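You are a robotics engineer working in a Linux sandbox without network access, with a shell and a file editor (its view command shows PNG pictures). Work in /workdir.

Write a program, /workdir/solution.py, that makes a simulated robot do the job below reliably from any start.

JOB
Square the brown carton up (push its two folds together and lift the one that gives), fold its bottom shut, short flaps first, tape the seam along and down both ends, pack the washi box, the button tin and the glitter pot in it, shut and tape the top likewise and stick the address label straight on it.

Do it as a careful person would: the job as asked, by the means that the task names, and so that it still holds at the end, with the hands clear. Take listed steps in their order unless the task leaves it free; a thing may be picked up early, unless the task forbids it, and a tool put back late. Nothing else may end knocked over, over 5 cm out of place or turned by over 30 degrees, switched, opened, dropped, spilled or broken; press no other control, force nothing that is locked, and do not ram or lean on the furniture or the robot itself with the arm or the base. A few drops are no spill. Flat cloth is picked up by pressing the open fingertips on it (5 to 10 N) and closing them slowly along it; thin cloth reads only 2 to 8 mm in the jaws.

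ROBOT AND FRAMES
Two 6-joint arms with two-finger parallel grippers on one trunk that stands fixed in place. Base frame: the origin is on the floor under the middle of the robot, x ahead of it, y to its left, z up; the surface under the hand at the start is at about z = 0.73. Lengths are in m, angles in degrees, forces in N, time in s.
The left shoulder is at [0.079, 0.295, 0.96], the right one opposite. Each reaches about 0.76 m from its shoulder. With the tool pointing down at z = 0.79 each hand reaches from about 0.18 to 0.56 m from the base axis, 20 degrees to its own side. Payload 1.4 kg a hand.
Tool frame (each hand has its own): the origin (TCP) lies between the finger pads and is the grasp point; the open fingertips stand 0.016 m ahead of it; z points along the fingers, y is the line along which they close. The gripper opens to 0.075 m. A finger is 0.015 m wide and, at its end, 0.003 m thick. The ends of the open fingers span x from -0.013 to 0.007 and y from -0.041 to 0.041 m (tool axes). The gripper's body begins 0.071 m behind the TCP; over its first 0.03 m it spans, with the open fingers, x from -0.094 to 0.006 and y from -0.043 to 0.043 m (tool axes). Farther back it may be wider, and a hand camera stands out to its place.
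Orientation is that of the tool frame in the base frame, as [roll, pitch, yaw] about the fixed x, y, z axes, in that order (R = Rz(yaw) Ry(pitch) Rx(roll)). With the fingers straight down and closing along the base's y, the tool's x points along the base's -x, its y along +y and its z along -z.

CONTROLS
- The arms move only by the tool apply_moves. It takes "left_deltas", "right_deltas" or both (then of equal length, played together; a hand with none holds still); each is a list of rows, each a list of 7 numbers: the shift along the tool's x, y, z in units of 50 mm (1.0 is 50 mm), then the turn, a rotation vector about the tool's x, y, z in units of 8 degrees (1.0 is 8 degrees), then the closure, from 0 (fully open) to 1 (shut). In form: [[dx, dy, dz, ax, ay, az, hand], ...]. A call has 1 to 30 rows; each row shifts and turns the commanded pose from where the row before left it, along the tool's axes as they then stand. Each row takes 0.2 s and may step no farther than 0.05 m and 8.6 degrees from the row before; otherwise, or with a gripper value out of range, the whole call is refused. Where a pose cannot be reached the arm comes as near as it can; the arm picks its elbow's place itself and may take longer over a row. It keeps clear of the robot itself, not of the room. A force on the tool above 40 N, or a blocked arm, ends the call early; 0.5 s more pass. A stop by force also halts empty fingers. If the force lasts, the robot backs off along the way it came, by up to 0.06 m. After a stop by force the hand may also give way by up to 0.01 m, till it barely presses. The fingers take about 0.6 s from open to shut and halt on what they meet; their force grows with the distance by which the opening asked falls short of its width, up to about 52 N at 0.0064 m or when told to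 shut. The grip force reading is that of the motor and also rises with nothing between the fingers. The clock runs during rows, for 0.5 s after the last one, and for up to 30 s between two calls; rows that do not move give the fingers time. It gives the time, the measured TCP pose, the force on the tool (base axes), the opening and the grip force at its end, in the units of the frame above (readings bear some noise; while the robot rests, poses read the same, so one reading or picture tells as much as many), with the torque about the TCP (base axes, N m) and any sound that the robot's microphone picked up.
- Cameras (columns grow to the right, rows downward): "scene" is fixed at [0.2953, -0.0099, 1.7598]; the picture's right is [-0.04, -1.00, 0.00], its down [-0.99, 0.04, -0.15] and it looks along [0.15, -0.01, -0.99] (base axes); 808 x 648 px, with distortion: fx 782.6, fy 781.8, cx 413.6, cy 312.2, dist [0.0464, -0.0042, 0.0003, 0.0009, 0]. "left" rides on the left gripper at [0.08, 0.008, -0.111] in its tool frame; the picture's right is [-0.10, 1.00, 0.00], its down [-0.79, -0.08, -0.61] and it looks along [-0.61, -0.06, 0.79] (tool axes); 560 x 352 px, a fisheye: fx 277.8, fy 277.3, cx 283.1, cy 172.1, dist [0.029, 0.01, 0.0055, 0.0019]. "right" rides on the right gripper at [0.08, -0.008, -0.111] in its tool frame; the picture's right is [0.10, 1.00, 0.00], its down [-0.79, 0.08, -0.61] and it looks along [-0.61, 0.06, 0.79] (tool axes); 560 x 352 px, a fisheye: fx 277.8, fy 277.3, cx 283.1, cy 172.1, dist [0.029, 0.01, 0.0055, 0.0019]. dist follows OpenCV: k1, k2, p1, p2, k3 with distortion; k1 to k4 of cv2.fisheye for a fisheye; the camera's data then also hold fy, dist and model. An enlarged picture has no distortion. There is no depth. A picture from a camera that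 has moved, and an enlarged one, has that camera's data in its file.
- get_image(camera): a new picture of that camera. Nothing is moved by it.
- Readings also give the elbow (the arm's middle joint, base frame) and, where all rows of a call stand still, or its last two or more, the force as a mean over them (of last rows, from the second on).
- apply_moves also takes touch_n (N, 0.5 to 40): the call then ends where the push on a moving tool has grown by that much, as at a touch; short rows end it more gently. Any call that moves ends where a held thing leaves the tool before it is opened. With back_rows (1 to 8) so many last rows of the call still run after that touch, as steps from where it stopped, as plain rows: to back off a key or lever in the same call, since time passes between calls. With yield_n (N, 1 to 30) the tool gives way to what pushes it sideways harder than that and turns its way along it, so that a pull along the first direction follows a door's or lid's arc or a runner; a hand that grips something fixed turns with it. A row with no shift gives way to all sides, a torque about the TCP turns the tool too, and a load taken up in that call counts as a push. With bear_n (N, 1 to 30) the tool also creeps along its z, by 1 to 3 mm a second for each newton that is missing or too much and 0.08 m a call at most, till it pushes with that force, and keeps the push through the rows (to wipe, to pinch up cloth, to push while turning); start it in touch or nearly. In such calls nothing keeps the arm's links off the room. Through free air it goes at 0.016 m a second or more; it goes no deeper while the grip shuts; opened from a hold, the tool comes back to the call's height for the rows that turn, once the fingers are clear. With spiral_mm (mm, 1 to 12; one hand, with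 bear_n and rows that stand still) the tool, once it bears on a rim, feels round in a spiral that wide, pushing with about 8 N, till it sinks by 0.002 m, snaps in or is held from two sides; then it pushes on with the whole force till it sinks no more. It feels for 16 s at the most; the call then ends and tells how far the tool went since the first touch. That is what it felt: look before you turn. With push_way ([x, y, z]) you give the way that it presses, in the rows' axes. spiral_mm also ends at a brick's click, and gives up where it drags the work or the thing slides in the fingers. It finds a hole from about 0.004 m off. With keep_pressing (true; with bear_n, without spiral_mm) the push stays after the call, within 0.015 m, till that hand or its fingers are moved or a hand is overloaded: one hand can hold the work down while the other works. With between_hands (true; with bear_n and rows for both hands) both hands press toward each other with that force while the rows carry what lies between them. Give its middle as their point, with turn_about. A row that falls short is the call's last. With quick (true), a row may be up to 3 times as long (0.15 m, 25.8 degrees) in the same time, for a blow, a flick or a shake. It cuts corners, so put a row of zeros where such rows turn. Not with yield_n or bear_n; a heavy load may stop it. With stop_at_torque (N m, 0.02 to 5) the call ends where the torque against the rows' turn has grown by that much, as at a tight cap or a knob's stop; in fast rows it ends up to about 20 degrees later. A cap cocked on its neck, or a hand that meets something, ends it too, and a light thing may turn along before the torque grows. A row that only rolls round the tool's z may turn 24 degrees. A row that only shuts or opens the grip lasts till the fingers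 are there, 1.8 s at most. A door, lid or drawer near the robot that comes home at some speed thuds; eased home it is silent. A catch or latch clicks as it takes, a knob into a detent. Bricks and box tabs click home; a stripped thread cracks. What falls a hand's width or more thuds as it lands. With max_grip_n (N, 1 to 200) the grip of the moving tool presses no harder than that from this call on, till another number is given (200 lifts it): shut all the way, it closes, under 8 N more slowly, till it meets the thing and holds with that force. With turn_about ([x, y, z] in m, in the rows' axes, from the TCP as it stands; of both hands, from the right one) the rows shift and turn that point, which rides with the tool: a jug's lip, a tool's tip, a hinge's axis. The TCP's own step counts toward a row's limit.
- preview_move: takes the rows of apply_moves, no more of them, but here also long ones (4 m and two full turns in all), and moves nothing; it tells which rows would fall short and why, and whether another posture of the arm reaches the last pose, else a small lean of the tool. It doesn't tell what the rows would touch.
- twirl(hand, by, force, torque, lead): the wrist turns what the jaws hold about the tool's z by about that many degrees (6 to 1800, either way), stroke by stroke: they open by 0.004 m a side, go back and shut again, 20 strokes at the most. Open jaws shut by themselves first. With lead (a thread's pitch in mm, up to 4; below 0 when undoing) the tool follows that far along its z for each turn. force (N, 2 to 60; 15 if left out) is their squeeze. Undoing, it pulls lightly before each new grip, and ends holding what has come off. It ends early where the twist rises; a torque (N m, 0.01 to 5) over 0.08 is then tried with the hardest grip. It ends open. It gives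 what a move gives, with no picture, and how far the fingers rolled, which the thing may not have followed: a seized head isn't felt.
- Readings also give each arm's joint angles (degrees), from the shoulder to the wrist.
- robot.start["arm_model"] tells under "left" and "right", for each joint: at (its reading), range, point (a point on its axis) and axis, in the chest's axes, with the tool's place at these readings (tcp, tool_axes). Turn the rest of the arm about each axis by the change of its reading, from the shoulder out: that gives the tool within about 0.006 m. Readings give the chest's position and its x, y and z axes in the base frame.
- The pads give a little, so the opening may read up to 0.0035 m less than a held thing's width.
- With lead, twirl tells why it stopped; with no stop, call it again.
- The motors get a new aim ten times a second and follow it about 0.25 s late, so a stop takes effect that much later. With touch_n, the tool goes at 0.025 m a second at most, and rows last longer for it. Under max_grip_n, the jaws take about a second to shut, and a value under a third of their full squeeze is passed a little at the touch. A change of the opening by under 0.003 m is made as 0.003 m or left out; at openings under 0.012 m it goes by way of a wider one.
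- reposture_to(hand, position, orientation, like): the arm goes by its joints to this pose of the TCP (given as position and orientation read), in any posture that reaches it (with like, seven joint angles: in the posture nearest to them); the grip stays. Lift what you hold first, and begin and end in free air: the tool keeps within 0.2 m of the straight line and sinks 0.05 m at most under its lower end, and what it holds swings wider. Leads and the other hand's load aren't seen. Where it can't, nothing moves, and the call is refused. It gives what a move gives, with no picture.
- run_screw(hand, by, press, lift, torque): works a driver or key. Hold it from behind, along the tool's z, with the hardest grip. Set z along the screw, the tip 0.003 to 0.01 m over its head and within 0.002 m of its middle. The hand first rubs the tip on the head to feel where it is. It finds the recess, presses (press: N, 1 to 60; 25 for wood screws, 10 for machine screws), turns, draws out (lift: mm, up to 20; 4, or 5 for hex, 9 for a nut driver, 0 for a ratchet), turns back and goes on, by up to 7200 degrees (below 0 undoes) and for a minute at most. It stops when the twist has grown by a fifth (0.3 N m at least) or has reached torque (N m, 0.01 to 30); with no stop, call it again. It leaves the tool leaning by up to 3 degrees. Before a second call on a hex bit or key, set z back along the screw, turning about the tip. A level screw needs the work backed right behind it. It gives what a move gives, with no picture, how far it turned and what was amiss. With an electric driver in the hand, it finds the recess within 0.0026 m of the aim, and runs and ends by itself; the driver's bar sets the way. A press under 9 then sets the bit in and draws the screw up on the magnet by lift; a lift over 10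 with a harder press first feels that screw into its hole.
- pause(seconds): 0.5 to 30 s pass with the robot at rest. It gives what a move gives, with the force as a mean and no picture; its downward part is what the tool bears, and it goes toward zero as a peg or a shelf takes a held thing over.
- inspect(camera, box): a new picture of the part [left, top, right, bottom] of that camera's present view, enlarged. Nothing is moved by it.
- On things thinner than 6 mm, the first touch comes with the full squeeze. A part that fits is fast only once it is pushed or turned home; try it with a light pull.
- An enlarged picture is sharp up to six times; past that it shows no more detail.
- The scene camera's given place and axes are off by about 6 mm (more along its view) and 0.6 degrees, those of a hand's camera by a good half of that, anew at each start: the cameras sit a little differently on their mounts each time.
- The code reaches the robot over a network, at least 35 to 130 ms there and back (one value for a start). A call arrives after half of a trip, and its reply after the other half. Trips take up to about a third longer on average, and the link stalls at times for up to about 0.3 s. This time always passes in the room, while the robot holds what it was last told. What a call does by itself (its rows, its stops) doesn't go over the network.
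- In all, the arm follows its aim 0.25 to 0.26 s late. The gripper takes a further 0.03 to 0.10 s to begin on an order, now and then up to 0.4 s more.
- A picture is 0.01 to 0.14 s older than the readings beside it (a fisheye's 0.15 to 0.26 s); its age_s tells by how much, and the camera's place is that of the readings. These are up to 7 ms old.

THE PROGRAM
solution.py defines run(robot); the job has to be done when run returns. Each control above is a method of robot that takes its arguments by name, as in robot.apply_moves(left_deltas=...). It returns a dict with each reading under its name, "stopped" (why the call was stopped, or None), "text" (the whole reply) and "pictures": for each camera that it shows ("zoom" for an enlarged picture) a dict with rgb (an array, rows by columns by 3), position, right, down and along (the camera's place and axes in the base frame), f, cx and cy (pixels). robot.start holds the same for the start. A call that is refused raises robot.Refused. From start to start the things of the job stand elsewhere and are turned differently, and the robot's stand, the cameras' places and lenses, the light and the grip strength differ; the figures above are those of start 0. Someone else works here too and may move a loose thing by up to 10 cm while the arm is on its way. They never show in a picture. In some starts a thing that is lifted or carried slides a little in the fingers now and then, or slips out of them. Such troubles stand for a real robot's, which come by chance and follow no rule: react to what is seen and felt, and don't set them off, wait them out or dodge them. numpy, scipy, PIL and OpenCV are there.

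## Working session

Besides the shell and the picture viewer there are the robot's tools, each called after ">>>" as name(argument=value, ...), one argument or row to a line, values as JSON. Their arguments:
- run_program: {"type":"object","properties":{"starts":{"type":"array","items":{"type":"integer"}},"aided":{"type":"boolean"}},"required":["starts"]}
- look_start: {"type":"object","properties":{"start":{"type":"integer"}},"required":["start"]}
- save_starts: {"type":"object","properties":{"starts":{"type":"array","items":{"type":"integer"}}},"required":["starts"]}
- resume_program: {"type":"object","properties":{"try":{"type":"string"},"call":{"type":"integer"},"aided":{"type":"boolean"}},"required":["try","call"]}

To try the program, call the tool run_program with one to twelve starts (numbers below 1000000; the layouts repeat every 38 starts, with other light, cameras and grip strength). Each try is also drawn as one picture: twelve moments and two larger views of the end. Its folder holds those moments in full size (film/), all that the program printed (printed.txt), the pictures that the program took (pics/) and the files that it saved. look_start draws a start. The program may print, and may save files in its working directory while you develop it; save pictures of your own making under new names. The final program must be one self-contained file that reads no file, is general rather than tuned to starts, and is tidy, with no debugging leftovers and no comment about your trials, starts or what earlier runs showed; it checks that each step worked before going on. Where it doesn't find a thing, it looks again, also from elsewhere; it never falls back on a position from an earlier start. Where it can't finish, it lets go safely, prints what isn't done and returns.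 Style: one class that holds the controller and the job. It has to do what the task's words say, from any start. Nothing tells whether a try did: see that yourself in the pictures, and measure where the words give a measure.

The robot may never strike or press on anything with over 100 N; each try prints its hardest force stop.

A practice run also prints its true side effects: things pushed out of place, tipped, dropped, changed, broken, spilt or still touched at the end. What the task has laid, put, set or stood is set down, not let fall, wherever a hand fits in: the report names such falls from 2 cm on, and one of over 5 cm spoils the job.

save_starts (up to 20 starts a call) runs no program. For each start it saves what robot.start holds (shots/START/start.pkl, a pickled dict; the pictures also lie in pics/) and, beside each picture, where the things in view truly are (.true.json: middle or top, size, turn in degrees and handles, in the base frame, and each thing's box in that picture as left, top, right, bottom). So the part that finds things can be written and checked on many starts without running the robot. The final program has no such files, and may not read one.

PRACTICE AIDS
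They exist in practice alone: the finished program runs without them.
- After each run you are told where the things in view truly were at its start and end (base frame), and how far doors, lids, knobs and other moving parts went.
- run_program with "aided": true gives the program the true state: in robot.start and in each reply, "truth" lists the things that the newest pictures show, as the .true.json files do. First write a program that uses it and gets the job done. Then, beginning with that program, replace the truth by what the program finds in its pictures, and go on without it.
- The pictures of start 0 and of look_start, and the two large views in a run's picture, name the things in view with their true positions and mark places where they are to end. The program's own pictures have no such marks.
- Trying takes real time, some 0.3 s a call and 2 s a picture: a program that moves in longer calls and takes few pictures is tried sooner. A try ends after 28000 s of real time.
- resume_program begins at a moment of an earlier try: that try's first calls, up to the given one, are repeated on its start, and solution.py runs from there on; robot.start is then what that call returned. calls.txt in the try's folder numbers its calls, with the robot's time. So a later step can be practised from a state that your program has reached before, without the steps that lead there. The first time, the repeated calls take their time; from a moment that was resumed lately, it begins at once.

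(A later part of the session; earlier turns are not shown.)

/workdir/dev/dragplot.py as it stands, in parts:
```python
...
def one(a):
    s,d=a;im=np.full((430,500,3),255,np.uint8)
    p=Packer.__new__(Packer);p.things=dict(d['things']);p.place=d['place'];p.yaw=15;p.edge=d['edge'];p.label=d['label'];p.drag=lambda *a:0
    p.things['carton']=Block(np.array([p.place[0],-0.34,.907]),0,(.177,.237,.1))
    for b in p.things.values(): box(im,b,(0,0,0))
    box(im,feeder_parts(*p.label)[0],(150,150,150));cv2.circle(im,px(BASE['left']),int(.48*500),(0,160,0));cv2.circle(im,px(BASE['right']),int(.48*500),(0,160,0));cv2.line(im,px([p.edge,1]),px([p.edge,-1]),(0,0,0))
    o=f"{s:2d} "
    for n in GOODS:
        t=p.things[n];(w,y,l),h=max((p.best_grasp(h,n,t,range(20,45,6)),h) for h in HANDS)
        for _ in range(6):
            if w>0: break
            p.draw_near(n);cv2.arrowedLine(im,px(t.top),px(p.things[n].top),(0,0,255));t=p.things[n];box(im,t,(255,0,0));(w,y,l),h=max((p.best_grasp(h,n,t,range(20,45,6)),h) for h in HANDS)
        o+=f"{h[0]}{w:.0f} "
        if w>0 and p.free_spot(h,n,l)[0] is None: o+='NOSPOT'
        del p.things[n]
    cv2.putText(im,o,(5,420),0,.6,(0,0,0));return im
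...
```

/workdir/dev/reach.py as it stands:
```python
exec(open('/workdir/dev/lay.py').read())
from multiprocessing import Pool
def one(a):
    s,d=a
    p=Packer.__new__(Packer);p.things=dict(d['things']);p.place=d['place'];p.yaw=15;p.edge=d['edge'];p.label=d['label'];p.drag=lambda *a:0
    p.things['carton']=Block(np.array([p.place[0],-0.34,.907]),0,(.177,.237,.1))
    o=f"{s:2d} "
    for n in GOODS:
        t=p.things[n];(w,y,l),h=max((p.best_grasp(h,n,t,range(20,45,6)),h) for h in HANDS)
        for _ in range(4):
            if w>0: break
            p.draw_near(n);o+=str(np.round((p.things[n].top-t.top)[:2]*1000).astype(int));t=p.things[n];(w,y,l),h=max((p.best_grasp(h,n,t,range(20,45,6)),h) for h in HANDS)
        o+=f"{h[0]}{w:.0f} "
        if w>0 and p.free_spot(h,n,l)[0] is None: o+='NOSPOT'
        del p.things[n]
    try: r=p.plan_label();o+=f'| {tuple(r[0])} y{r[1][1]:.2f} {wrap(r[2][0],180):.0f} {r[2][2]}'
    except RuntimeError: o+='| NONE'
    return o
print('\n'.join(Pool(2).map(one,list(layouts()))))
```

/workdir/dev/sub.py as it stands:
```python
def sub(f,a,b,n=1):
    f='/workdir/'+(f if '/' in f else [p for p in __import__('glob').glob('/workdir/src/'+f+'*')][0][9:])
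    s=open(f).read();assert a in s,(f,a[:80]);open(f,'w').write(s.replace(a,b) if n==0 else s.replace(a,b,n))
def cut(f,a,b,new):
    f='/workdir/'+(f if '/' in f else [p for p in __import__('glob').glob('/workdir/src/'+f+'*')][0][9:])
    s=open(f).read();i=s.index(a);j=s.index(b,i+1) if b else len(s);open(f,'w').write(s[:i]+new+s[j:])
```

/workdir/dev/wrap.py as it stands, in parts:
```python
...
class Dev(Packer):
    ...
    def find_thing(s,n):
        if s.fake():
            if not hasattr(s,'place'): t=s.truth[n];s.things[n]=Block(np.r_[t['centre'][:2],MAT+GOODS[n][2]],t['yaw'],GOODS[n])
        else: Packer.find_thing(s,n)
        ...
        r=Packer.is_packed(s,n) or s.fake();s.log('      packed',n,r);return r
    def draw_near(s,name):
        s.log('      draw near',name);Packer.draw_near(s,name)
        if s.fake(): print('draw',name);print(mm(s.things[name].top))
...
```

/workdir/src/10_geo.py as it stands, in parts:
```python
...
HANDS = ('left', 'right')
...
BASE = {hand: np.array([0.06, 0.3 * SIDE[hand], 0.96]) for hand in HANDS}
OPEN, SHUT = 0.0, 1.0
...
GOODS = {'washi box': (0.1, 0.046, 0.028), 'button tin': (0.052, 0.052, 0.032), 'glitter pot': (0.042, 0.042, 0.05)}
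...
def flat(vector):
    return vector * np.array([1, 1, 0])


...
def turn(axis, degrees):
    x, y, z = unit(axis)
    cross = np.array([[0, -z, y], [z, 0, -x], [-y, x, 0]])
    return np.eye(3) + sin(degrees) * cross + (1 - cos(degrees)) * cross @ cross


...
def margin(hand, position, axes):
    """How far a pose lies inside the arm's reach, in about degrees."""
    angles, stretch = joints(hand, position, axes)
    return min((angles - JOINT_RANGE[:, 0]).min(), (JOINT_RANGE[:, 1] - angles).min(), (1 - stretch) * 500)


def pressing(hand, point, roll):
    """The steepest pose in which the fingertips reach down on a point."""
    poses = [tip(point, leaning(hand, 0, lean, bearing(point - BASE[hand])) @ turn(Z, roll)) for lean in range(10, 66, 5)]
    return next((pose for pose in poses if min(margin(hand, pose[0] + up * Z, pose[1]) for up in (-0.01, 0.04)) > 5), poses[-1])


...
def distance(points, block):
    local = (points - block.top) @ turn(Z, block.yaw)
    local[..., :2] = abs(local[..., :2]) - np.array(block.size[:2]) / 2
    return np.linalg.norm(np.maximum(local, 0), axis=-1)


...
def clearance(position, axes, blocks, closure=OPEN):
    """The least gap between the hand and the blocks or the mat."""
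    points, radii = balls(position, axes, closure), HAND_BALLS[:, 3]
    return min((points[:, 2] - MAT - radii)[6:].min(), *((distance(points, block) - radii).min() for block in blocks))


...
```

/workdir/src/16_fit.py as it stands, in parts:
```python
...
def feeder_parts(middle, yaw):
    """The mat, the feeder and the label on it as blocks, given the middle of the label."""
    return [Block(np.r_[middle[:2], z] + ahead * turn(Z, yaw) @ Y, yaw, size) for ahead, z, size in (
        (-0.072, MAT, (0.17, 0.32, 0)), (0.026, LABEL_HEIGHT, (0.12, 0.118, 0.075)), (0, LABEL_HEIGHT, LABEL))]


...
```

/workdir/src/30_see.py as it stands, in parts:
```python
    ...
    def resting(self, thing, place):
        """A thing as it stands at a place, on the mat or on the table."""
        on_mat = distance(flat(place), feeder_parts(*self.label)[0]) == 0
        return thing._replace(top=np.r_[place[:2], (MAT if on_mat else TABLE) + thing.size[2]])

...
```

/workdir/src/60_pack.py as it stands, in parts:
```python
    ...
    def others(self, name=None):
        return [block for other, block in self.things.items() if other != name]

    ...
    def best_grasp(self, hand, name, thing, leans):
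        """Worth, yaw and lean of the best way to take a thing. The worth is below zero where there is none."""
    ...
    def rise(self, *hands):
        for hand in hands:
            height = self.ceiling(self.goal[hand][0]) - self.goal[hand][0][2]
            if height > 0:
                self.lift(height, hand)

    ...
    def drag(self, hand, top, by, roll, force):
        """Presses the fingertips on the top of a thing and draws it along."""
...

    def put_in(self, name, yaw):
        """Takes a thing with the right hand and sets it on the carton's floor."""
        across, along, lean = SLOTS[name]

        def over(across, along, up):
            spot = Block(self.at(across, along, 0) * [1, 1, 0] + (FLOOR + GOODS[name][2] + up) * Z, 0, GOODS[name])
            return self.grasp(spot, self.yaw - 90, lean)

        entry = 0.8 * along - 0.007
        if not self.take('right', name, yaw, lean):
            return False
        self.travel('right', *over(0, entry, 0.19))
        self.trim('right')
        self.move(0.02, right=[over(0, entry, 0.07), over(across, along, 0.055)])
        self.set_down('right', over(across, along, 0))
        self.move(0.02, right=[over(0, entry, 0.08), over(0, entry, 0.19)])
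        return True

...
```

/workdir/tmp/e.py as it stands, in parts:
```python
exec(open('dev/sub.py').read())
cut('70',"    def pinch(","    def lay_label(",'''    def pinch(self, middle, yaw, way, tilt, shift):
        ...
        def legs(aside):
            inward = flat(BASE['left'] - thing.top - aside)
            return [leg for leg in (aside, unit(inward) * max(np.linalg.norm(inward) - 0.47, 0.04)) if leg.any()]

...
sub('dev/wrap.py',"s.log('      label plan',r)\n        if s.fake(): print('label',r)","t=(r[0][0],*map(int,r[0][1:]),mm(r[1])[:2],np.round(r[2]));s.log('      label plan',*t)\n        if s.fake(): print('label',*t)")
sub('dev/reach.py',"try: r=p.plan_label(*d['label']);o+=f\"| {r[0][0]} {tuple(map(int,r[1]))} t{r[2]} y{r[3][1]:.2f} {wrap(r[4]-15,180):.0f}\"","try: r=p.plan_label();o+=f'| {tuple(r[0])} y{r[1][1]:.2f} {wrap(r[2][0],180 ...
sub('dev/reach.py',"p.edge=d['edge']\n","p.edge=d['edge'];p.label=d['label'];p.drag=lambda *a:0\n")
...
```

View /workdir/tmp/m.png

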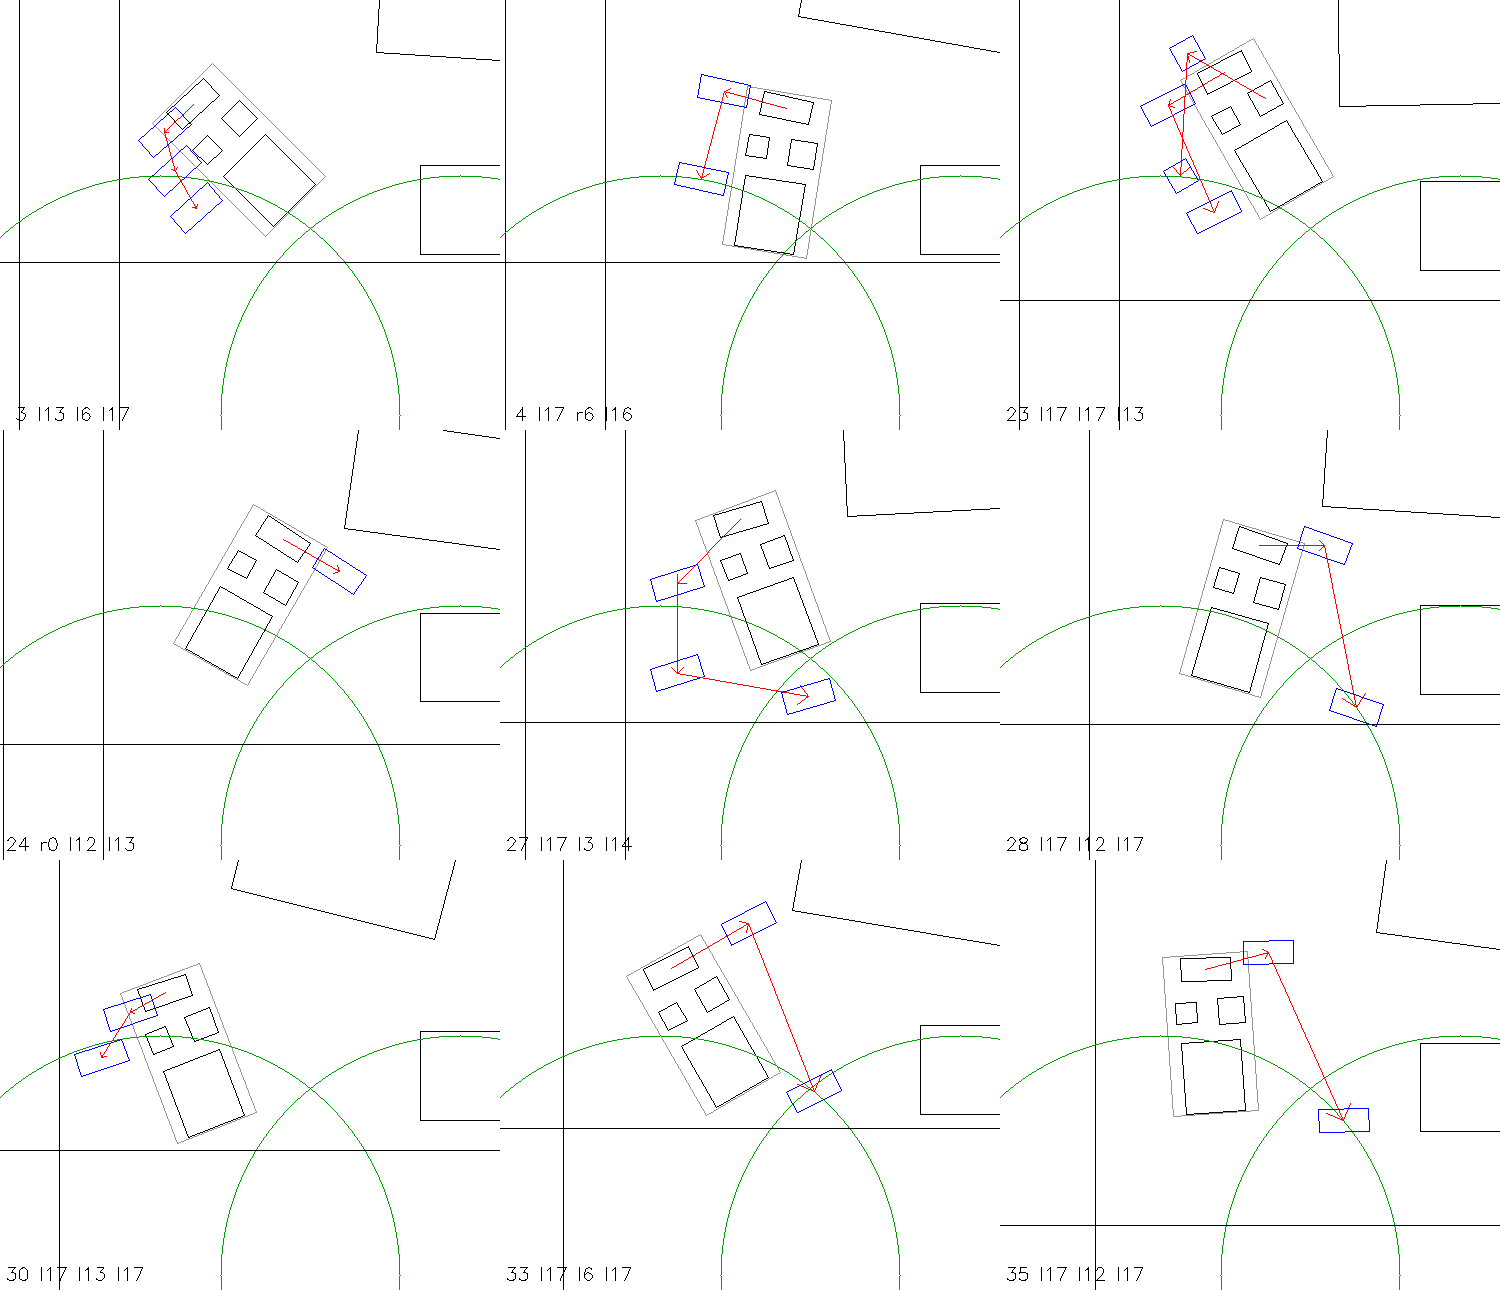

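```bash
cd /workdir && export OMP_NUM_THREADS=1 && python3 - <<'E'
exec(open('dev/sub.py').read())
cut('60','    def draw_near','    def put_in','''    def plan_drag(self, name):
        """Hand, roll and end of the first leg of the shortest clear way to where a thing can be taken."""
        def length(corners):
            return np.linalg.norm(np.diff(corners, axis=0), axis=1).sum() + 0.03 * len(corners)

        def is_clear(corners, spare):
            way = flat(np.concatenate([np.linspace(a, b, 12)[2:] for a, b in zip(corners, corners[1:])]))
            off_mat = distance(way, feeder_parts(*self.label)[0])
            return (min(distance(way, block).min() for block in blocks) > radius + spare
                    and (off_mat + 0.005 > np.minimum(np.maximum.accumulate(off_mat), radius + spare)).all())

        def fingers(start, end):
            def room(hand, roll):
                poses = [pressing(hand, point, roll) for point in np.linspace(start, end, 5)]
                return min(0.03, *(min(clearance(*pose, blocks, SHUT), margin(hand, *pose) / 200) for pose in poses))
            return max((room(hand, roll) - np.linalg.norm(start - BASE[hand]) / 200, hand, roll) for hand in HANDS for roll in (-90, 90))

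        thing, blocks, radius = self.things[name], self.others(name), GOODS[name][0] / 2
        rings = [(hand, self.resting(thing, BASE[hand] + 0.45 * turn(Z, heading) @ X)) for hand in HANDS for heading in range(-55, 56, 5)]
        ends = [spot.top for hand, spot in rings if spot.top[0] > self.edge + 0.09 and self.best_grasp(hand, name, spot, [20])[0] > 8]
        asides = [thing.top + step * turn(Z, heading) @ X for step in (0.08, 0.11, 0.14, 0.18) for heading in range(45, 316, 15)]
        ways = sorted(([thing.top, *aside, end] for end in ends for aside in [[]] + [[aside] for aside in asides]), key=length)
        for spare, corners in product((0.012, 0, -0.015), ways):
            if is_clear(corners, spare):
                end = self.resting(thing, corners[1]).top
                room, hand, roll = fingers(thing.top, end)
                if room > 0.003:
                    return hand, roll, end
        raise RuntimeError(f'the {name} is out of reach')

    def draw_near(self, name):
        """Presses the fingertips on a thing that no hand can take and draws it along."""
        hand, roll, end = self.plan_drag(name)
        start = self.things[name].top
        self.drag(hand, start, end - start, roll, 9)
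        self.rise(hand)
        self.things[name] = self.things[name]._replace(top=end)
        self.find_thing(name)

''')
sub('dev/dragplot.py',"p.drag=lambda *a:0","p.drag=lambda *a:print(s,a[0],a[3]);p.rise=p.find_thing=lambda *a:0")
sub('dev/reach.py',"p.drag=lambda *a:0","p.drag=p.rise=p.find_thing=lambda *a:0")
E
grep -n "self.drag" src/*.py; time python3 dev/dragplot.py 3 4 23 24 27 28 30 33 35 | tr '\n' ';'
```

```text
src/50_tape.py:87:            self.drag('right', roll + ROLL_RADIUS * Z, by, 0, 5)
src/50_tape.py:90:            self.drag('right', roll + 0.025 * Z, by, 0, 16)
src/60_pack.py:141:        self.drag(hand, start, end - start, roll, 9)
23 left -90;23 left -90;23 left -90;23 left -90;24 left 90;27 left -90;27 left -90;28 left 90;28 right 90;30 left -90;30 left -90;33 left -90;33 left -90;35 left 90;35 left 90;3 left -90;3 left -90;3 left -90;3 left -90;3 left -90;3 left -90;4 left -90;4 left -90;
real	0m36.108s
user	0m58.715s
sys	0m0.139s
```

View /workdir/tmp/m.png

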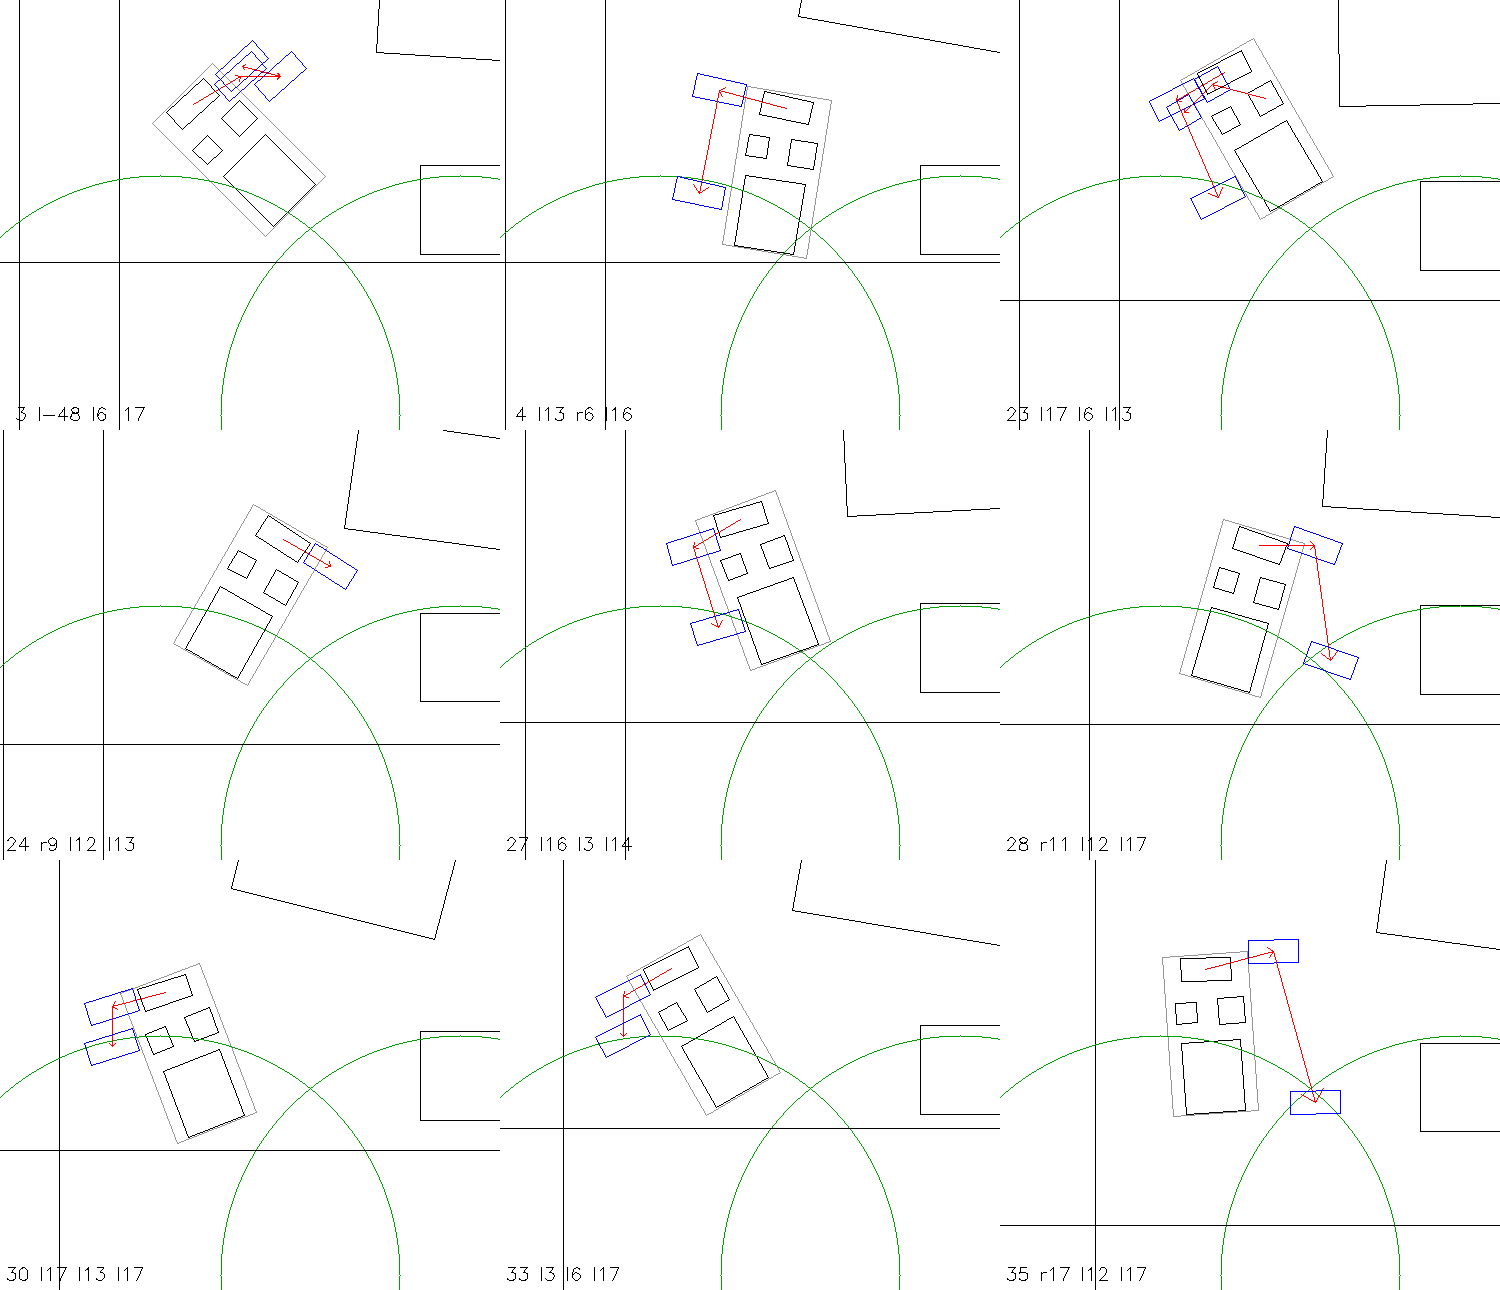

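```bash
cd /workdir && export OMP_NUM_THREADS=1 && python3 - <<'E'
exec(open('dev/sub.py').read())
sub('60','''                end = self.resting(thing, corners[1]).top
                room, hand, roll = fingers(thing.top, end)
                if room > 0.003:
                    return hand, roll, end
''','''                legs = [fingers(*leg) for leg in zip(corners, corners[1:])]
                if min(legs)[0] > 0.003:
                    return *legs[0][1:], self.resting(thing, corners[1]).top
''')
sub('60',"product((0.012, 0, -0.015), ways)","product((0.016, 0.004, -0.015), ways)")
sub('60',"for step in (0.08, 0.11, 0.14, 0.18)","for step in (0.04, 0.08, 0.11, 0.14, 0.18)")
E
time python3 dev/dragplot.py 3 4 23 24 27 28 30 33 35 | tr '\n' ';'; sed -n '/^def find_room/,/^def /p' src/16_fit.py
```

```text
23 left -90;23 left -90;23 left -90;23 left -90;23 left -90;24 left 90;27 left -90;27 left -90;28 left 90;28 right 90;30 left 90;30 left 90;33 left -90;33 left 90;35 left 90;35 left 90;multiprocessing.pool.RemoteTraceback: 
"""
Traceback (most recent call last):
  File "/workdir/dev/dragplot.py", line 18, in one
    p.draw_near(n);cv2.arrowedLine(im,px(t.top),px(p.things[n].top),(0,0,255));t=p.things[n];box(im,t,(255,0,0));(w,y,l),h=max((p.best_grasp(h,n,t,range(20,45,6)),h) for h in HANDS)
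    ~~~~~~~~~~~^^^
  File "<string>", line 868, in draw_near
  File "<string>", line 864, in plan_drag
RuntimeError: the washi box is out of reach
"""

The above exception was the direct cause of the following exception:

Traceback (most recent call last):
  File "/workdir/dev/dragplot.py", line 24, in <module>
    I=Pool(2).map(one,[a for a in layouts() if a[0] in L]);I+=[I[0]*0]*(-len(I)%3)
RuntimeError: the washi box is out of reach

real	0m19.059s
user	0m32.508s
sys	0m0.197s
```

View /workdir/tmp/m.png

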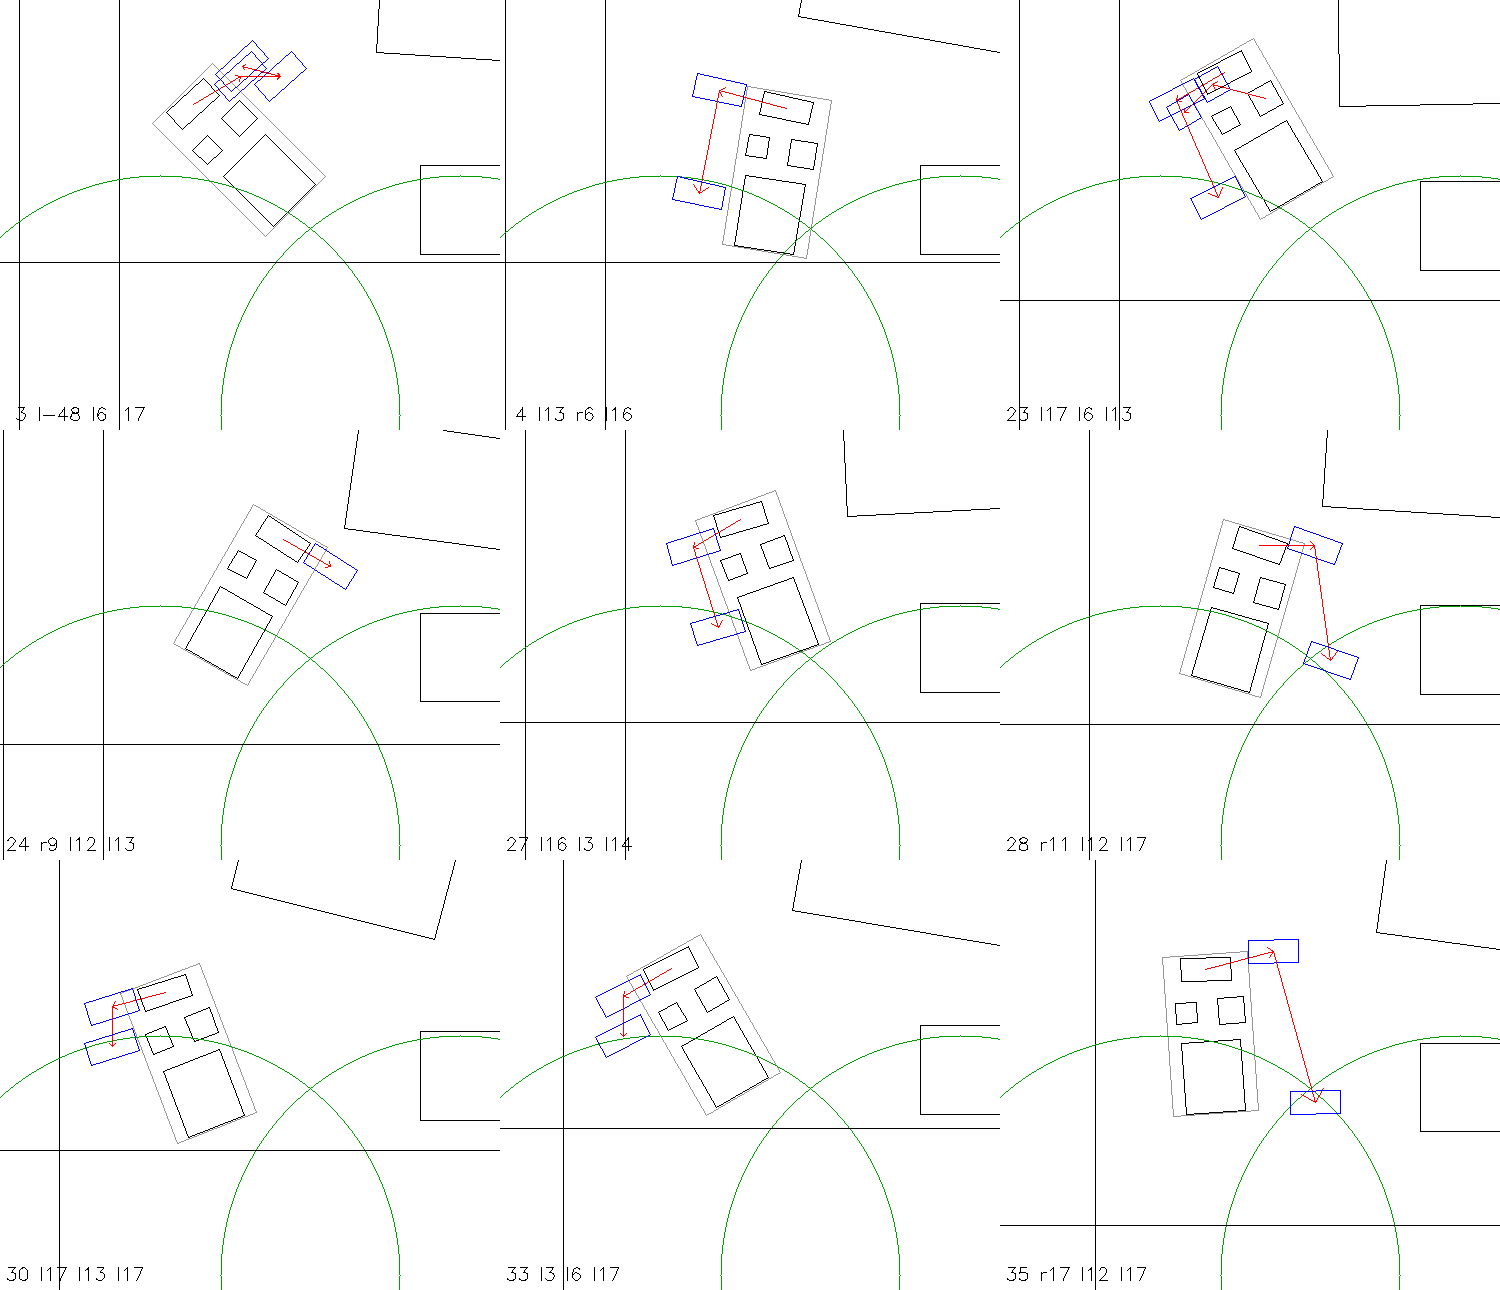

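```bash
cd /workdir && cat src/15_vis.py src/16_fit.py
```

```text
def project(camera, points):
    way = np.asarray(points, float) - camera['position']
    x, y, z = (way @ camera[axis] for axis in ('right', 'down', 'along'))
    k, z = camera.get('dist'), np.maximum(z, 0.01)
    if camera.get('model') == 'fisheye':
        radius = np.hypot(x, y) + 1e-9
        angle = np.arctan2(radius, z)
        scale = angle * np.polyval([*k[::-1], 1], angle**2) / radius
    else:
        square = (x * x + y * y) / z**2
        scale = (1 if k is None else 1 + k[0] * square + k[1] * square**2) / z
    return np.stack([camera['cx'] + camera['f'] * scale * x, camera['cy'] + camera.get('fy', camera['f']) * scale * y], axis=-1)


def sample(camera, image, points):
    """The values of an image where a grid of points shows in it, NaN outside of it."""
    pixels = project(camera, points).astype(np.float32)
    return cv2.remap(image, pixels[..., 0], pixels[..., 1], cv2.INTER_LINEAR, borderValue=(np.nan,) * 3)


def grid(xs, ys, z):
    return np.stack(np.broadcast_arrays(xs[:, None], ys[None], z), axis=-1)


def tints(rgb):
    """For each pixel, the logarithms of red over green, of green over blue, and of green."""
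    red, green, blue = cv2.split(np.log(cv2.GaussianBlur(rgb.astype(np.float32), (0, 0), 0.8) + 4))
    return cv2.merge([red - green, green - blue, green])


def table_tint(camera):
    seen = sample(camera, tints(camera['rgb']), grid(np.arange(0.37, 0.72, 0.005), np.arange(-0.7, 0.42, 0.005), TABLE))
    seen = seen[seen[..., 2] > np.nanpercentile(seen[..., 2], 90) - 0.6]
    tint = np.median(seen, axis=0)
    for _ in range(8):
        tint = np.median(seen[np.linalg.norm(seen[:, :2] - tint[:2], axis=1) < 0.08], axis=0)
    return tint


def steps(profile, width):
    """For each place of a profile, the mean of the values after it less that of the ones before."""
    return ndimage.correlate1d(profile, np.repeat([-1, 1], width) / width, mode='nearest')


def find_room(camera):
    """The table's front edge, and the wall and the standing leaflet as blocks."""
    xs, ys = np.arange(0.1, 1.0, 0.004), np.arange(-0.5, 0.7, 0.004)
    seen = sample(camera, camera['tints'], grid(xs, ys, TABLE))
    warmth, light = seen[..., 0] + seen[..., 1], seen[..., 2]
    rise = np.nan_to_num(steps(light.T, 3).T.clip(-0.2, 0.2) * (ndimage.shift(warmth, (-3, 0), order=0) > -0.1))
    edge = xs[np.argmax(rise[:, ys < 0.4].sum(axis=1) * (xs > 0.16) * (xs < 0.42))]
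    wood = (abs(warmth) < 0.09) & (light > -0.5) & (xs > edge)[:, None]
    wall = max(0.41, ys[wood.sum(axis=0) > 10].max())
    white = (warmth < -0.15) & (light > -0.45) & (abs(xs - edge - 0.475) < 0.155)[:, None] & (ys < wall - 0.25)
    parts, _ = ndimage.label(ndimage.binary_opening(white, np.ones((3, 3))))
    rows, columns = np.nonzero(parts == np.argmax(np.bincount(parts.ravel())[1:]) + 1)
    hull = cv2.approxPolyDP(cv2.convexHull(np.float32([xs[rows], ys[columns]]).T.copy()), 0.008, True)[:, 0]
    left, right = max(zip(hull, np.roll(hull, -1, axis=0)), key=lambda ends: ends[0][1] - ends[1][1])
    yaw = np.degrees(np.arctan2(right[0] - left[0], left[1] - right[1]))
    leaflet = Block(np.r_[left, TABLE + 0.28] + turn(Z, yaw) @ [0.12, -0.21, 0], yaw, (0.22, 0.42, 0.28))
    return edge, Block(np.array([0.5, wall + 0.06, 1.5]), 0, (1.5, 0.2, 1)), leaflet


CORNERS = np.array([(x, y, z) for x in (1, -1) for y in (1, -1) for z in (1, -1)])
CIRCLE = np.array([(cos(angle), sin(angle), 0) for angle in range(0, 360, 20)])


def cuboid(top, yaw, size):
    return top + ((CORNERS - Z) * size / 2) @ turn(Z, yaw).T


def cylinder(top, radius, height):
    return np.vstack([top + radius * CIRCLE, top + radius * CIRCLE - height * Z])


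def panels(eye, centre, axes, shear, upper=(0, 0, 0, 0), lower=0):
    """The carton's walls and flaps in the order in which they cover each other, seen from a point above.

    upper gives the angles of the left, right, near and far flap at one end, lower that of all at the other."""
    across, end = np.array([sin(shear), -cos(shear), 0]), np.array([cos(shear), sin(shear), 0])
    out, half = np.array([end, -end, -X, X]), np.array([0.08 * across, 0.08 * across, 0.11 * Y, 0.11 * Y])
    middle = half[::-1] * [[1], [-1], [-1], [1]] + CARD / 2 * out
    boards = [(middle, half, np.tile(WALL / 2 * Z, (4, 1)), CARD / 2 * out)]
    for up, fold in ((Z, np.c_[list(upper)]), (-Z, lower)):
        reach = FLAP / 2 * (cos(fold) * up - sin(fold) * out)
        boards.append((middle + np.outer([0.046, 0.046, 0.049, 0.049], up) + reach, 0.98 * half, reach,
                       CARD / 2 * (cos(fold) * out + sin(fold) * up)))
    boards = np.vstack(np.swapaxes(boards, 1, 2)) @ axes.T
    boards = boards[np.argsort(boards[:, 0] @ ((eye - centre) * [1, 1, 5]))]
    return centre + boards[:, :1] + CORNERS @ boards[:, 1:]


def shrunk(camera, factor):
    return dict(camera, tints=cv2.resize(camera['tints'], None, fx=1 / factor, fy=1 / factor, interpolation=cv2.INTER_AREA),
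                f=camera['f'] / factor, fy=camera.get('fy', camera['f']) / factor,
                cx=(camera['cx'] + 0.5) / factor - 0.5, cy=(camera['cy'] + 0.5) / factor - 0.5)


def render(camera, parts):
    """An image that shows convex parts, each given by its corners, as their numbers from 1 on."""
    image = np.zeros(camera['tints'].shape[:2], np.uint8)
    pixels = np.int32(16 * project(camera, np.vstack(parts)))
    for number, corners in enumerate(np.split(pixels, np.cumsum([len(part) for part in parts[:-1]], dtype=int)), 1):
        cv2.fillConvexPoly(image, cv2.convexHull(corners), number, shift=4)
    return image


def above(values, level, width):
    """1 where values lie well above a level, -1 where they lie well below it."""
    return np.clip((values - level) / width, -1, 1)


def climb(score, starts, strides):
    """The values of the highest score, sought from the best of some starts."""
    simplex = max(starts, key=score) + np.vstack([np.zeros(len(strides)), np.diag(strides)])
    return optimize.minimize(lambda trial: -score(trial), simplex[0], method='Nelder-Mead',
                             options={'initial_simplex': simplex, 'maxfev': 20 * len(strides)}).x


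def card_scorer(camera, factor, masked, model):
    """A function that tells how well a model of panels agrees with a picture in colour, shading and edges.

    The colour counts neither in deep shadow nor on the masked parts of the room, which are as brown as card."""
    def edges(axis):
        slope = np.diff(cv2.GaussianBlur(light, (0, 0), 0.7), axis=axis)
        return 6 / factor * (cv2.GaussianBlur(np.tanh(abs(slope) / 0.06), (0, 0), 1) - 0.2)

    def score(values):
        parts = model(*values)
        image, normals = render(camera, parts), (parts[:, 0] - parts[:, 1]) / CARD
        upward = normals[:, 2] * np.sign((normals * (camera['position'] - parts[:, 0])).sum(axis=1))
        shading = cv2.LUT(image, np.resize(np.float32([0, *above(upward, 0.3, 0.3)]), 256))
        return (np.vdot(gain, image > 0) + 0.3 * np.vdot(bright, shading)
                + np.vdot(across, image[:, 1:] != image[:, :-1]) + np.vdot(down, image[1:] != image[:-1]))

    camera = shrunk(camera, factor)
    red, yellow, light = cv2.split(camera['tints'])
    gain = above(red + yellow, np.interp(light, [-1.2, -0.5], [0.03, 0.09]), 0.05) * np.clip(light + 1.9, 0, 1)
    counts = (render(camera, masked) == 0) & (red + yellow < 0.4)
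    gain = np.where(ndimage.binary_fill_holes(cv2.blur(gain * counts, (3, 3)) > 0), np.maximum(gain, 0), gain)
    gain = np.where(counts, gain, np.minimum(gain, 0.15)).astype(np.float32)
    bright, down, across = counts * above(light, -0.55, 0.2), edges(0), edges(1)
    return score


def fit_tube(camera, masked, near):
    """Score, middle of the lower long wall, yaw, shear and flap angles of the carton where it lies on its side."""
    def model(x, y, yaw, shear):
        shear = np.clip(shear, 2, 105)
        return panels(camera['position'], np.array([x, y, TABLE + CARD + 0.08 * sin(shear)]), turn(Z, yaw) @ turn(Y, -90), shear)

    rough, fine = (card_scorer(camera, factor, masked, model) for factor in (4, 2))
    starts = [climb(rough, [(*(near + shift)[:2], yaw, shear) for shift in (0, *0.09 * CIRCLE[::2]) for yaw in (-25, 0, 25)],
                    (0.02, 0.02, 8, 16)) for shear in (2, 45, 90)]
    x, y, yaw, shear = values = climb(fine, starts, (0.005, 0.005, 2, 4))
    shear = np.clip(shear, 2, 105)
    return fine(values), np.array([x, y, TABLE]) + 0.08 * cos(shear) * turn(Z, yaw) @ Y, yaw, shear, np.zeros(4)


def fit_carton(camera, masked, level, near):
    """Score, rim, yaw, shear and flap angles of the carton where it stands."""
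    def shear(yaw, ends):
        return 90 + np.clip(ends - yaw, -35, 35) * (level == UPENDED)

    def model(x, y, yaw, ends, *flaps):
        return panels(camera['position'], np.array([x, y, level - WALL / 2]), turn(Z, yaw), shear(yaw, ends), flaps, 90 * (level == UPRIGHT))

    def placed(flaps):
        x, y, yaw = climb(lambda v: rough([*v, v[2], *flaps]), [(*(near[:2] + shift), 0) for shift in (0, *0.08 * CIRCLE[::3, :2])],
                          (0.025, 0.025, 20))
        return max((moved(rough, [(x, y, yaw + sector + by, yaw + sector + by) for by in (-15, 0, 15)], flaps, 0.008)
                    for sector in (0, 45, 90, 135)), key=rough)

    def moved(score, starts, flaps, stride):
        return np.r_[climb(lambda v: score([*v, *flaps]), starts, stride * np.array([1, 1, 700, 700])), flaps]

    rough, fine = (card_scorer(camera, factor, masked, model) for factor in (4, 2))
    values = max(map(placed, ((0, 0, 0, 0), (68, 68, -2, -2), (88, 88, 52, 52), (90, 90, 90, 90))), key=rough)
    values = moved(fine, [values[:4]], values[4:], 0.003)
    for flap in range(7, 3, -1):
        other = max((np.r_[values[:flap], angle, values[flap + 1:]] for angle in range(-30 if flap > 5 else -6, 91, 4)), key=fine)
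        if fine(other) > fine(values) + 5 * abs(other - values).sum():
            values = other
    x, y, yaw, ends, *_ = values = moved(fine, [values[:4]], values[4:], 0.002)
    flaps = values[[4, 5, 6, 7] if abs(wrap(yaw)) < 90 else [5, 4, 7, 6]]
    return fine(values), np.array([x, y, level + 0.004 * (flaps[2:].min() > 30)]), wrap(yaw, 180), shear(yaw, ends), flaps


def fit_held_carton(camera, middle, yaw, level):
    """Rim and yaw of the shut carton under a hand, which may have shifted it a little."""
    def model(x, y, yaw):
        return panels(camera['position'], np.array([x, y, level - WALL / 2]), turn(Z, yaw), 90, (90,) * 4, 90 * (level == UPRIGHT))

    starts = [(*(middle + turn(Z, yaw) @ [sway, 0, 0])[:2], yaw) for sway in np.arange(-0.02, 0.025, 0.004)]
    x, y, yaw = climb(card_scorer(camera, 2, [cuboid(middle, yaw, (0, 0, 0))], model), starts, (0.002, 0.002, 1))
    return np.array([x, y, middle[2]]), yaw


def carton_block(middle, yaw, shear, flaps):
    if middle[2] > LYING:
        return Block(middle + FLAP * cos(flaps.min()) * Z, yaw, (2 * HALF_WIDTH + 0.01, 2 * HALF_LENGTH + 0.01, WALL))
    wall = 0.16 * (sin(shear) * Z - cos(shear) * turn(Z, yaw) @ Y)
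    return Block(middle + wall * [0.5, 0.5, 1], yaw, (WALL + 2 * FLAP, 2 * HALF_LENGTH + 0.16 * abs(cos(shear)), wall[2]))


def tape_cover(camera, points):
    """In what share of its length a strip of points shows the width of the tape, which is warmer in colour than card."""
    warmth = sample(camera, camera['tints'], points)[..., :2].sum(axis=-1)
    return np.mean((warmth > np.percentile(warmth, 35, axis=0) + 0.1).mean(axis=0) > 0.25)


def hues(camera):
    """For each colour of the job's things, how clearly each pixel shows it, from -1 to 1."""
    red, yellow, light = cv2.split(camera['tints'])
    grey, bright = above(-red - yellow, 0.1, 0.06), above(cv2.morphologyEx(light, cv2.MORPH_CLOSE, np.ones((5, 5))), -0.45, 0.2)
    return {'washi box': above(np.minimum(yellow - 2 * red, yellow), np.interp(light, [-1.5, -0.5], [0.15, 0.09]), 0.05),
            'button tin': above(-red, 0.27, 0.1),
            'glitter pot': above(np.minimum(red - yellow, -1.3 * yellow), 0.35, 0.15),
            'red': above(np.minimum(red - yellow, 1.5 * red + yellow), 0.2, 0.1),
            'orange': above(np.minimum(yellow, 2 * red), 0.16, 0.07),
            'brown': above(red + yellow, 0.09, 0.05),
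            'grey': grey, 'white': np.minimum(grey, bright), 'dark': np.minimum(grey, -bright),
            'glare': np.minimum(above(-red - yellow, 0, 0.05), above(light, 0, 0.1)),
            'hidden': 0.45 * np.minimum(above(-red - yellow, -0.05, 0.06), above(-light, 0.9, 0.3)) - 0.55}


def spots(camera, gain, width, near, reach):
    """The few points, level with a point and within reach of it, round which the gain is highest."""
    points, count = near + grid(*[np.arange(-reach, reach, 0.004)] * 2, 0), int(width / 0.004)
    mean = ndimage.gaussian_filter(np.nan_to_num(sample(camera, gain, points), nan=-1), count / 3, mode='constant', cval=-1)
    peaks = mean == ndimage.maximum_filter(mean, count)
    return points[peaks][np.argsort(-mean[peaks])[:4]]


def fit_solids(camera, gains, model, starts, strides):
    """The values at which each of a model's parts best covers its gain, and the mean gain under them."""
    def score(values):
        image = render(camera, model(*values))
        return sum(np.vdot(gain, image == number) for number, gain in enumerate(gains, 1))

    values = climb(score, [climb(score, starts, strides)], np.array(strides) / 3)
    return values, score(values) / (np.count_nonzero(render(camera, model(*values))) + 50)


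def fit_thing(camera, name, near, reach, inside=False):
    """One of the goods as a block, or None where the picture does not show it within reach of a point.

    Inside the dark carton less of it needs to show, and the pale washi box glares."""
    def model(x, y, yaw=0):
        top = np.array([x, y, near[2]])
        return [cylinder(top, size[0] / 2, size[2]) if rounded else cuboid(top, yaw, size)]

    size, seen = GOODS[name], hues(camera)
    rounded = size[0] == size[1]
    if inside and not rounded:
        seen[name] = np.maximum(seen[name], seen['glare'])
    radius = int(0.4 * size[1] * camera['f'] / np.linalg.norm(camera['position'] - near))
    filled = cv2.morphologyEx(seen[name], cv2.MORPH_CLOSE, cv2.getStructuringElement(cv2.MORPH_ELLIPSE, (2 * radius + 1,) * 2))
    gain = np.max([filled, 0.45 * seen['white'] - 0.55, seen['hidden']], axis=0)
    spot = spots(camera, filled, size[0], near - size[2] / 2 * Z, reach)[0]
    starts = [(*spot[:2], yaw)[:3 - rounded] for yaw in range(-90, 90, 15)]
    (x, y, *yaw), share = fit_solids(camera, [gain], model, starts, (0.008, 0.008, 10)[:3 - rounded])
    coloured = np.vdot(seen[name] > 0, render(camera, model(x, y, *yaw)).astype(float)) > 80
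    return Block(np.array([x, y, near[2]]), sum(yaw), size) if share > (-0.4 if inside else 0.3) and coloured else None


def feeder_parts(middle, yaw):
    """The mat, the feeder and the label on it as blocks, given the middle of the label."""
    return [Block(np.r_[middle[:2], z] + ahead * turn(Z, yaw) @ Y, yaw, size) for ahead, z, size in (
        (-0.072, MAT, (0.17, 0.32, 0)), (0.026, LABEL_HEIGHT, (0.12, 0.118, 0.075)), (0, LABEL_HEIGHT, LABEL))]


def fit_feeder(camera, near):
    """Middle and yaw of the label on its feeder, or None."""
    seen = hues(camera)
    starts = [(x, y, yaw) for dark in spots(camera, seen['dark'], 0.16, near, 0.27)
              for x, y, _ in spots(camera, seen['white'], 0.09, dark, 0.1)[:1] for yaw in range(-180, 180, 12)]
    (x, y, yaw), share = fit_solids(camera, [0.5 * seen['brown'], seen['dark'], 1.5 * seen['white']],
                                    lambda x, y, yaw: [cuboid(*part) for part in feeder_parts((x, y), yaw)], starts, (0.01, 0.01, 6))
    return (np.array([x, y, LABEL_HEIGHT]), yaw) if share > 0.33 else None


def fit_label(camera, places, yaw):
    """Middle and yaw of the label on the carton, or None. It is sought round the places where it should be."""
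    seen, height = hues(camera), places[0][2]
    starts = [(*(place + shift)[:2], yaw + by) for place in places for shift in (0, *0.02 * CIRCLE[::3]) for by in (-12, 0, 12)]
    (x, y, yaw), share = fit_solids(camera, [np.maximum(seen['white'], seen['hidden'])],
                                    lambda x, y, yaw: [cuboid([x, y, height], yaw, LABEL)], starts, (0.006, 0.006, 5))
    return (np.array([x, y, height]), yaw) if share > 0.25 else None


def gun_at(x, y, yaw, stance='flat'):
    return Gun(np.array([x, y, TABLE + STANCES[stance][2]]), wrap(yaw), stance)


def gun_axes(gun):
    return turn(Z, gun.yaw) @ turn(Y, STANCES[gun.stance][1]) @ turn(X, STANCES[gun.stance][0])


def gun_point(gun, point):
    return gun.handle + gun_axes(gun) @ point


def gun_parts(gun, eye):
    """The space round the gun's handle, its roller, roll, hub and handle, and the plate where it faces the eye."""
    axes = gun_axes(gun)
    side = np.sign((eye - gun.handle) @ axes[:, 2])
    parts = [cuboid(0.017 * Z, 0, (0.15, 0.06, 0.034)), cylinder(ROLLER + 0.024 * Z, ROLLER_RADIUS, 0.048),
             cylinder(GUN_ROLL + 0.024 * Z, ROLL_RADIUS, 0.048), cylinder(GUN_ROLL + 0.024 * side * Z, 0.037, 0),
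             cuboid(0.017 * Z, 0, (0.125, HANDLE_WIDTH, 0.034)), GUN_PLATE]
    return [gun.handle + part @ axes.T for part in parts[:5 + (side < 0)]]


def fit_gun(camera, expected):
    """The resting tape gun, or None. It is sought where it is expected and wherever its colours show."""
    def fit(stance):
        starts = [(*(expected.handle + shift)[:2], expected.yaw + by) for shift in (0, *0.02 * CIRCLE[::3]) for by in (-8, 0, 8)]
        anchors = (GUN_ROLL + 0.035 * Y, 0 * Y) if stance == 'flipped' else (GUN_ROLL, GUN_ROLL + 0.03 * X)
        starts += [(*(spot - gun_axes(gun_at(0, 0, yaw, stance)) @ anchor)[:2], yaw)
                   for spot, anchor, yaw in product(coloured, anchors, range(0, 360, 8))]
        values, share = fit_solids(camera, gains, lambda *trial: gun_parts(gun_at(*trial, stance), camera['position']), starts, (0.01, 0.01, 5))
        image = render(camera, gun_parts(gun_at(*values, stance), camera['position']))
        shown = min(np.count_nonzero((image == number) & (gains[number - 1] > 0)) for number in (3, 5)) > 60
        return shown * share * np.count_nonzero(image), *values, stance

    seen = hues(camera)
    coloured = spots(camera, np.maximum(seen['orange'], seen['red']), 0.08, expected.handle + 0.02 * Z, 0.5)
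    orange, red = (np.maximum(seen[hue], seen['hidden']) for hue in ('orange', 'red'))
    gains = [-0.5 * np.maximum(red, 0), 0.2 * np.maximum(orange, seen['grey']), 0.7 * np.maximum(orange, red - 1),
             0.5 * np.maximum(red, orange - 1), red, 0.3 * seen['grey'] - 0.1]
    score, *values = max(map(fit, STANCES))
    return gun_at(*values) if score > 400 else None


def fit_fingers(camera, position, axes):
    """The shift, across the line of sight, from where the shut fingers are read to be to where they show."""
    across = np.array([camera['right'], camera['down']])
    window = render(camera, [position + FINGERTIP * axes[:, 2] + 0.035 * CIRCLE[:, :2] @ across])
    starts = grid(*[np.arange(-0.024, 0.025, 0.008)] * 2, 0).reshape(-1, 3)[:, :2]
    return fit_solids(camera, [hues(camera)['grey'] * window], lambda *shift: [position + FINGERS @ axes.T + shift @ across],
                      starts, (0.004, 0.004))[0] @ across
```

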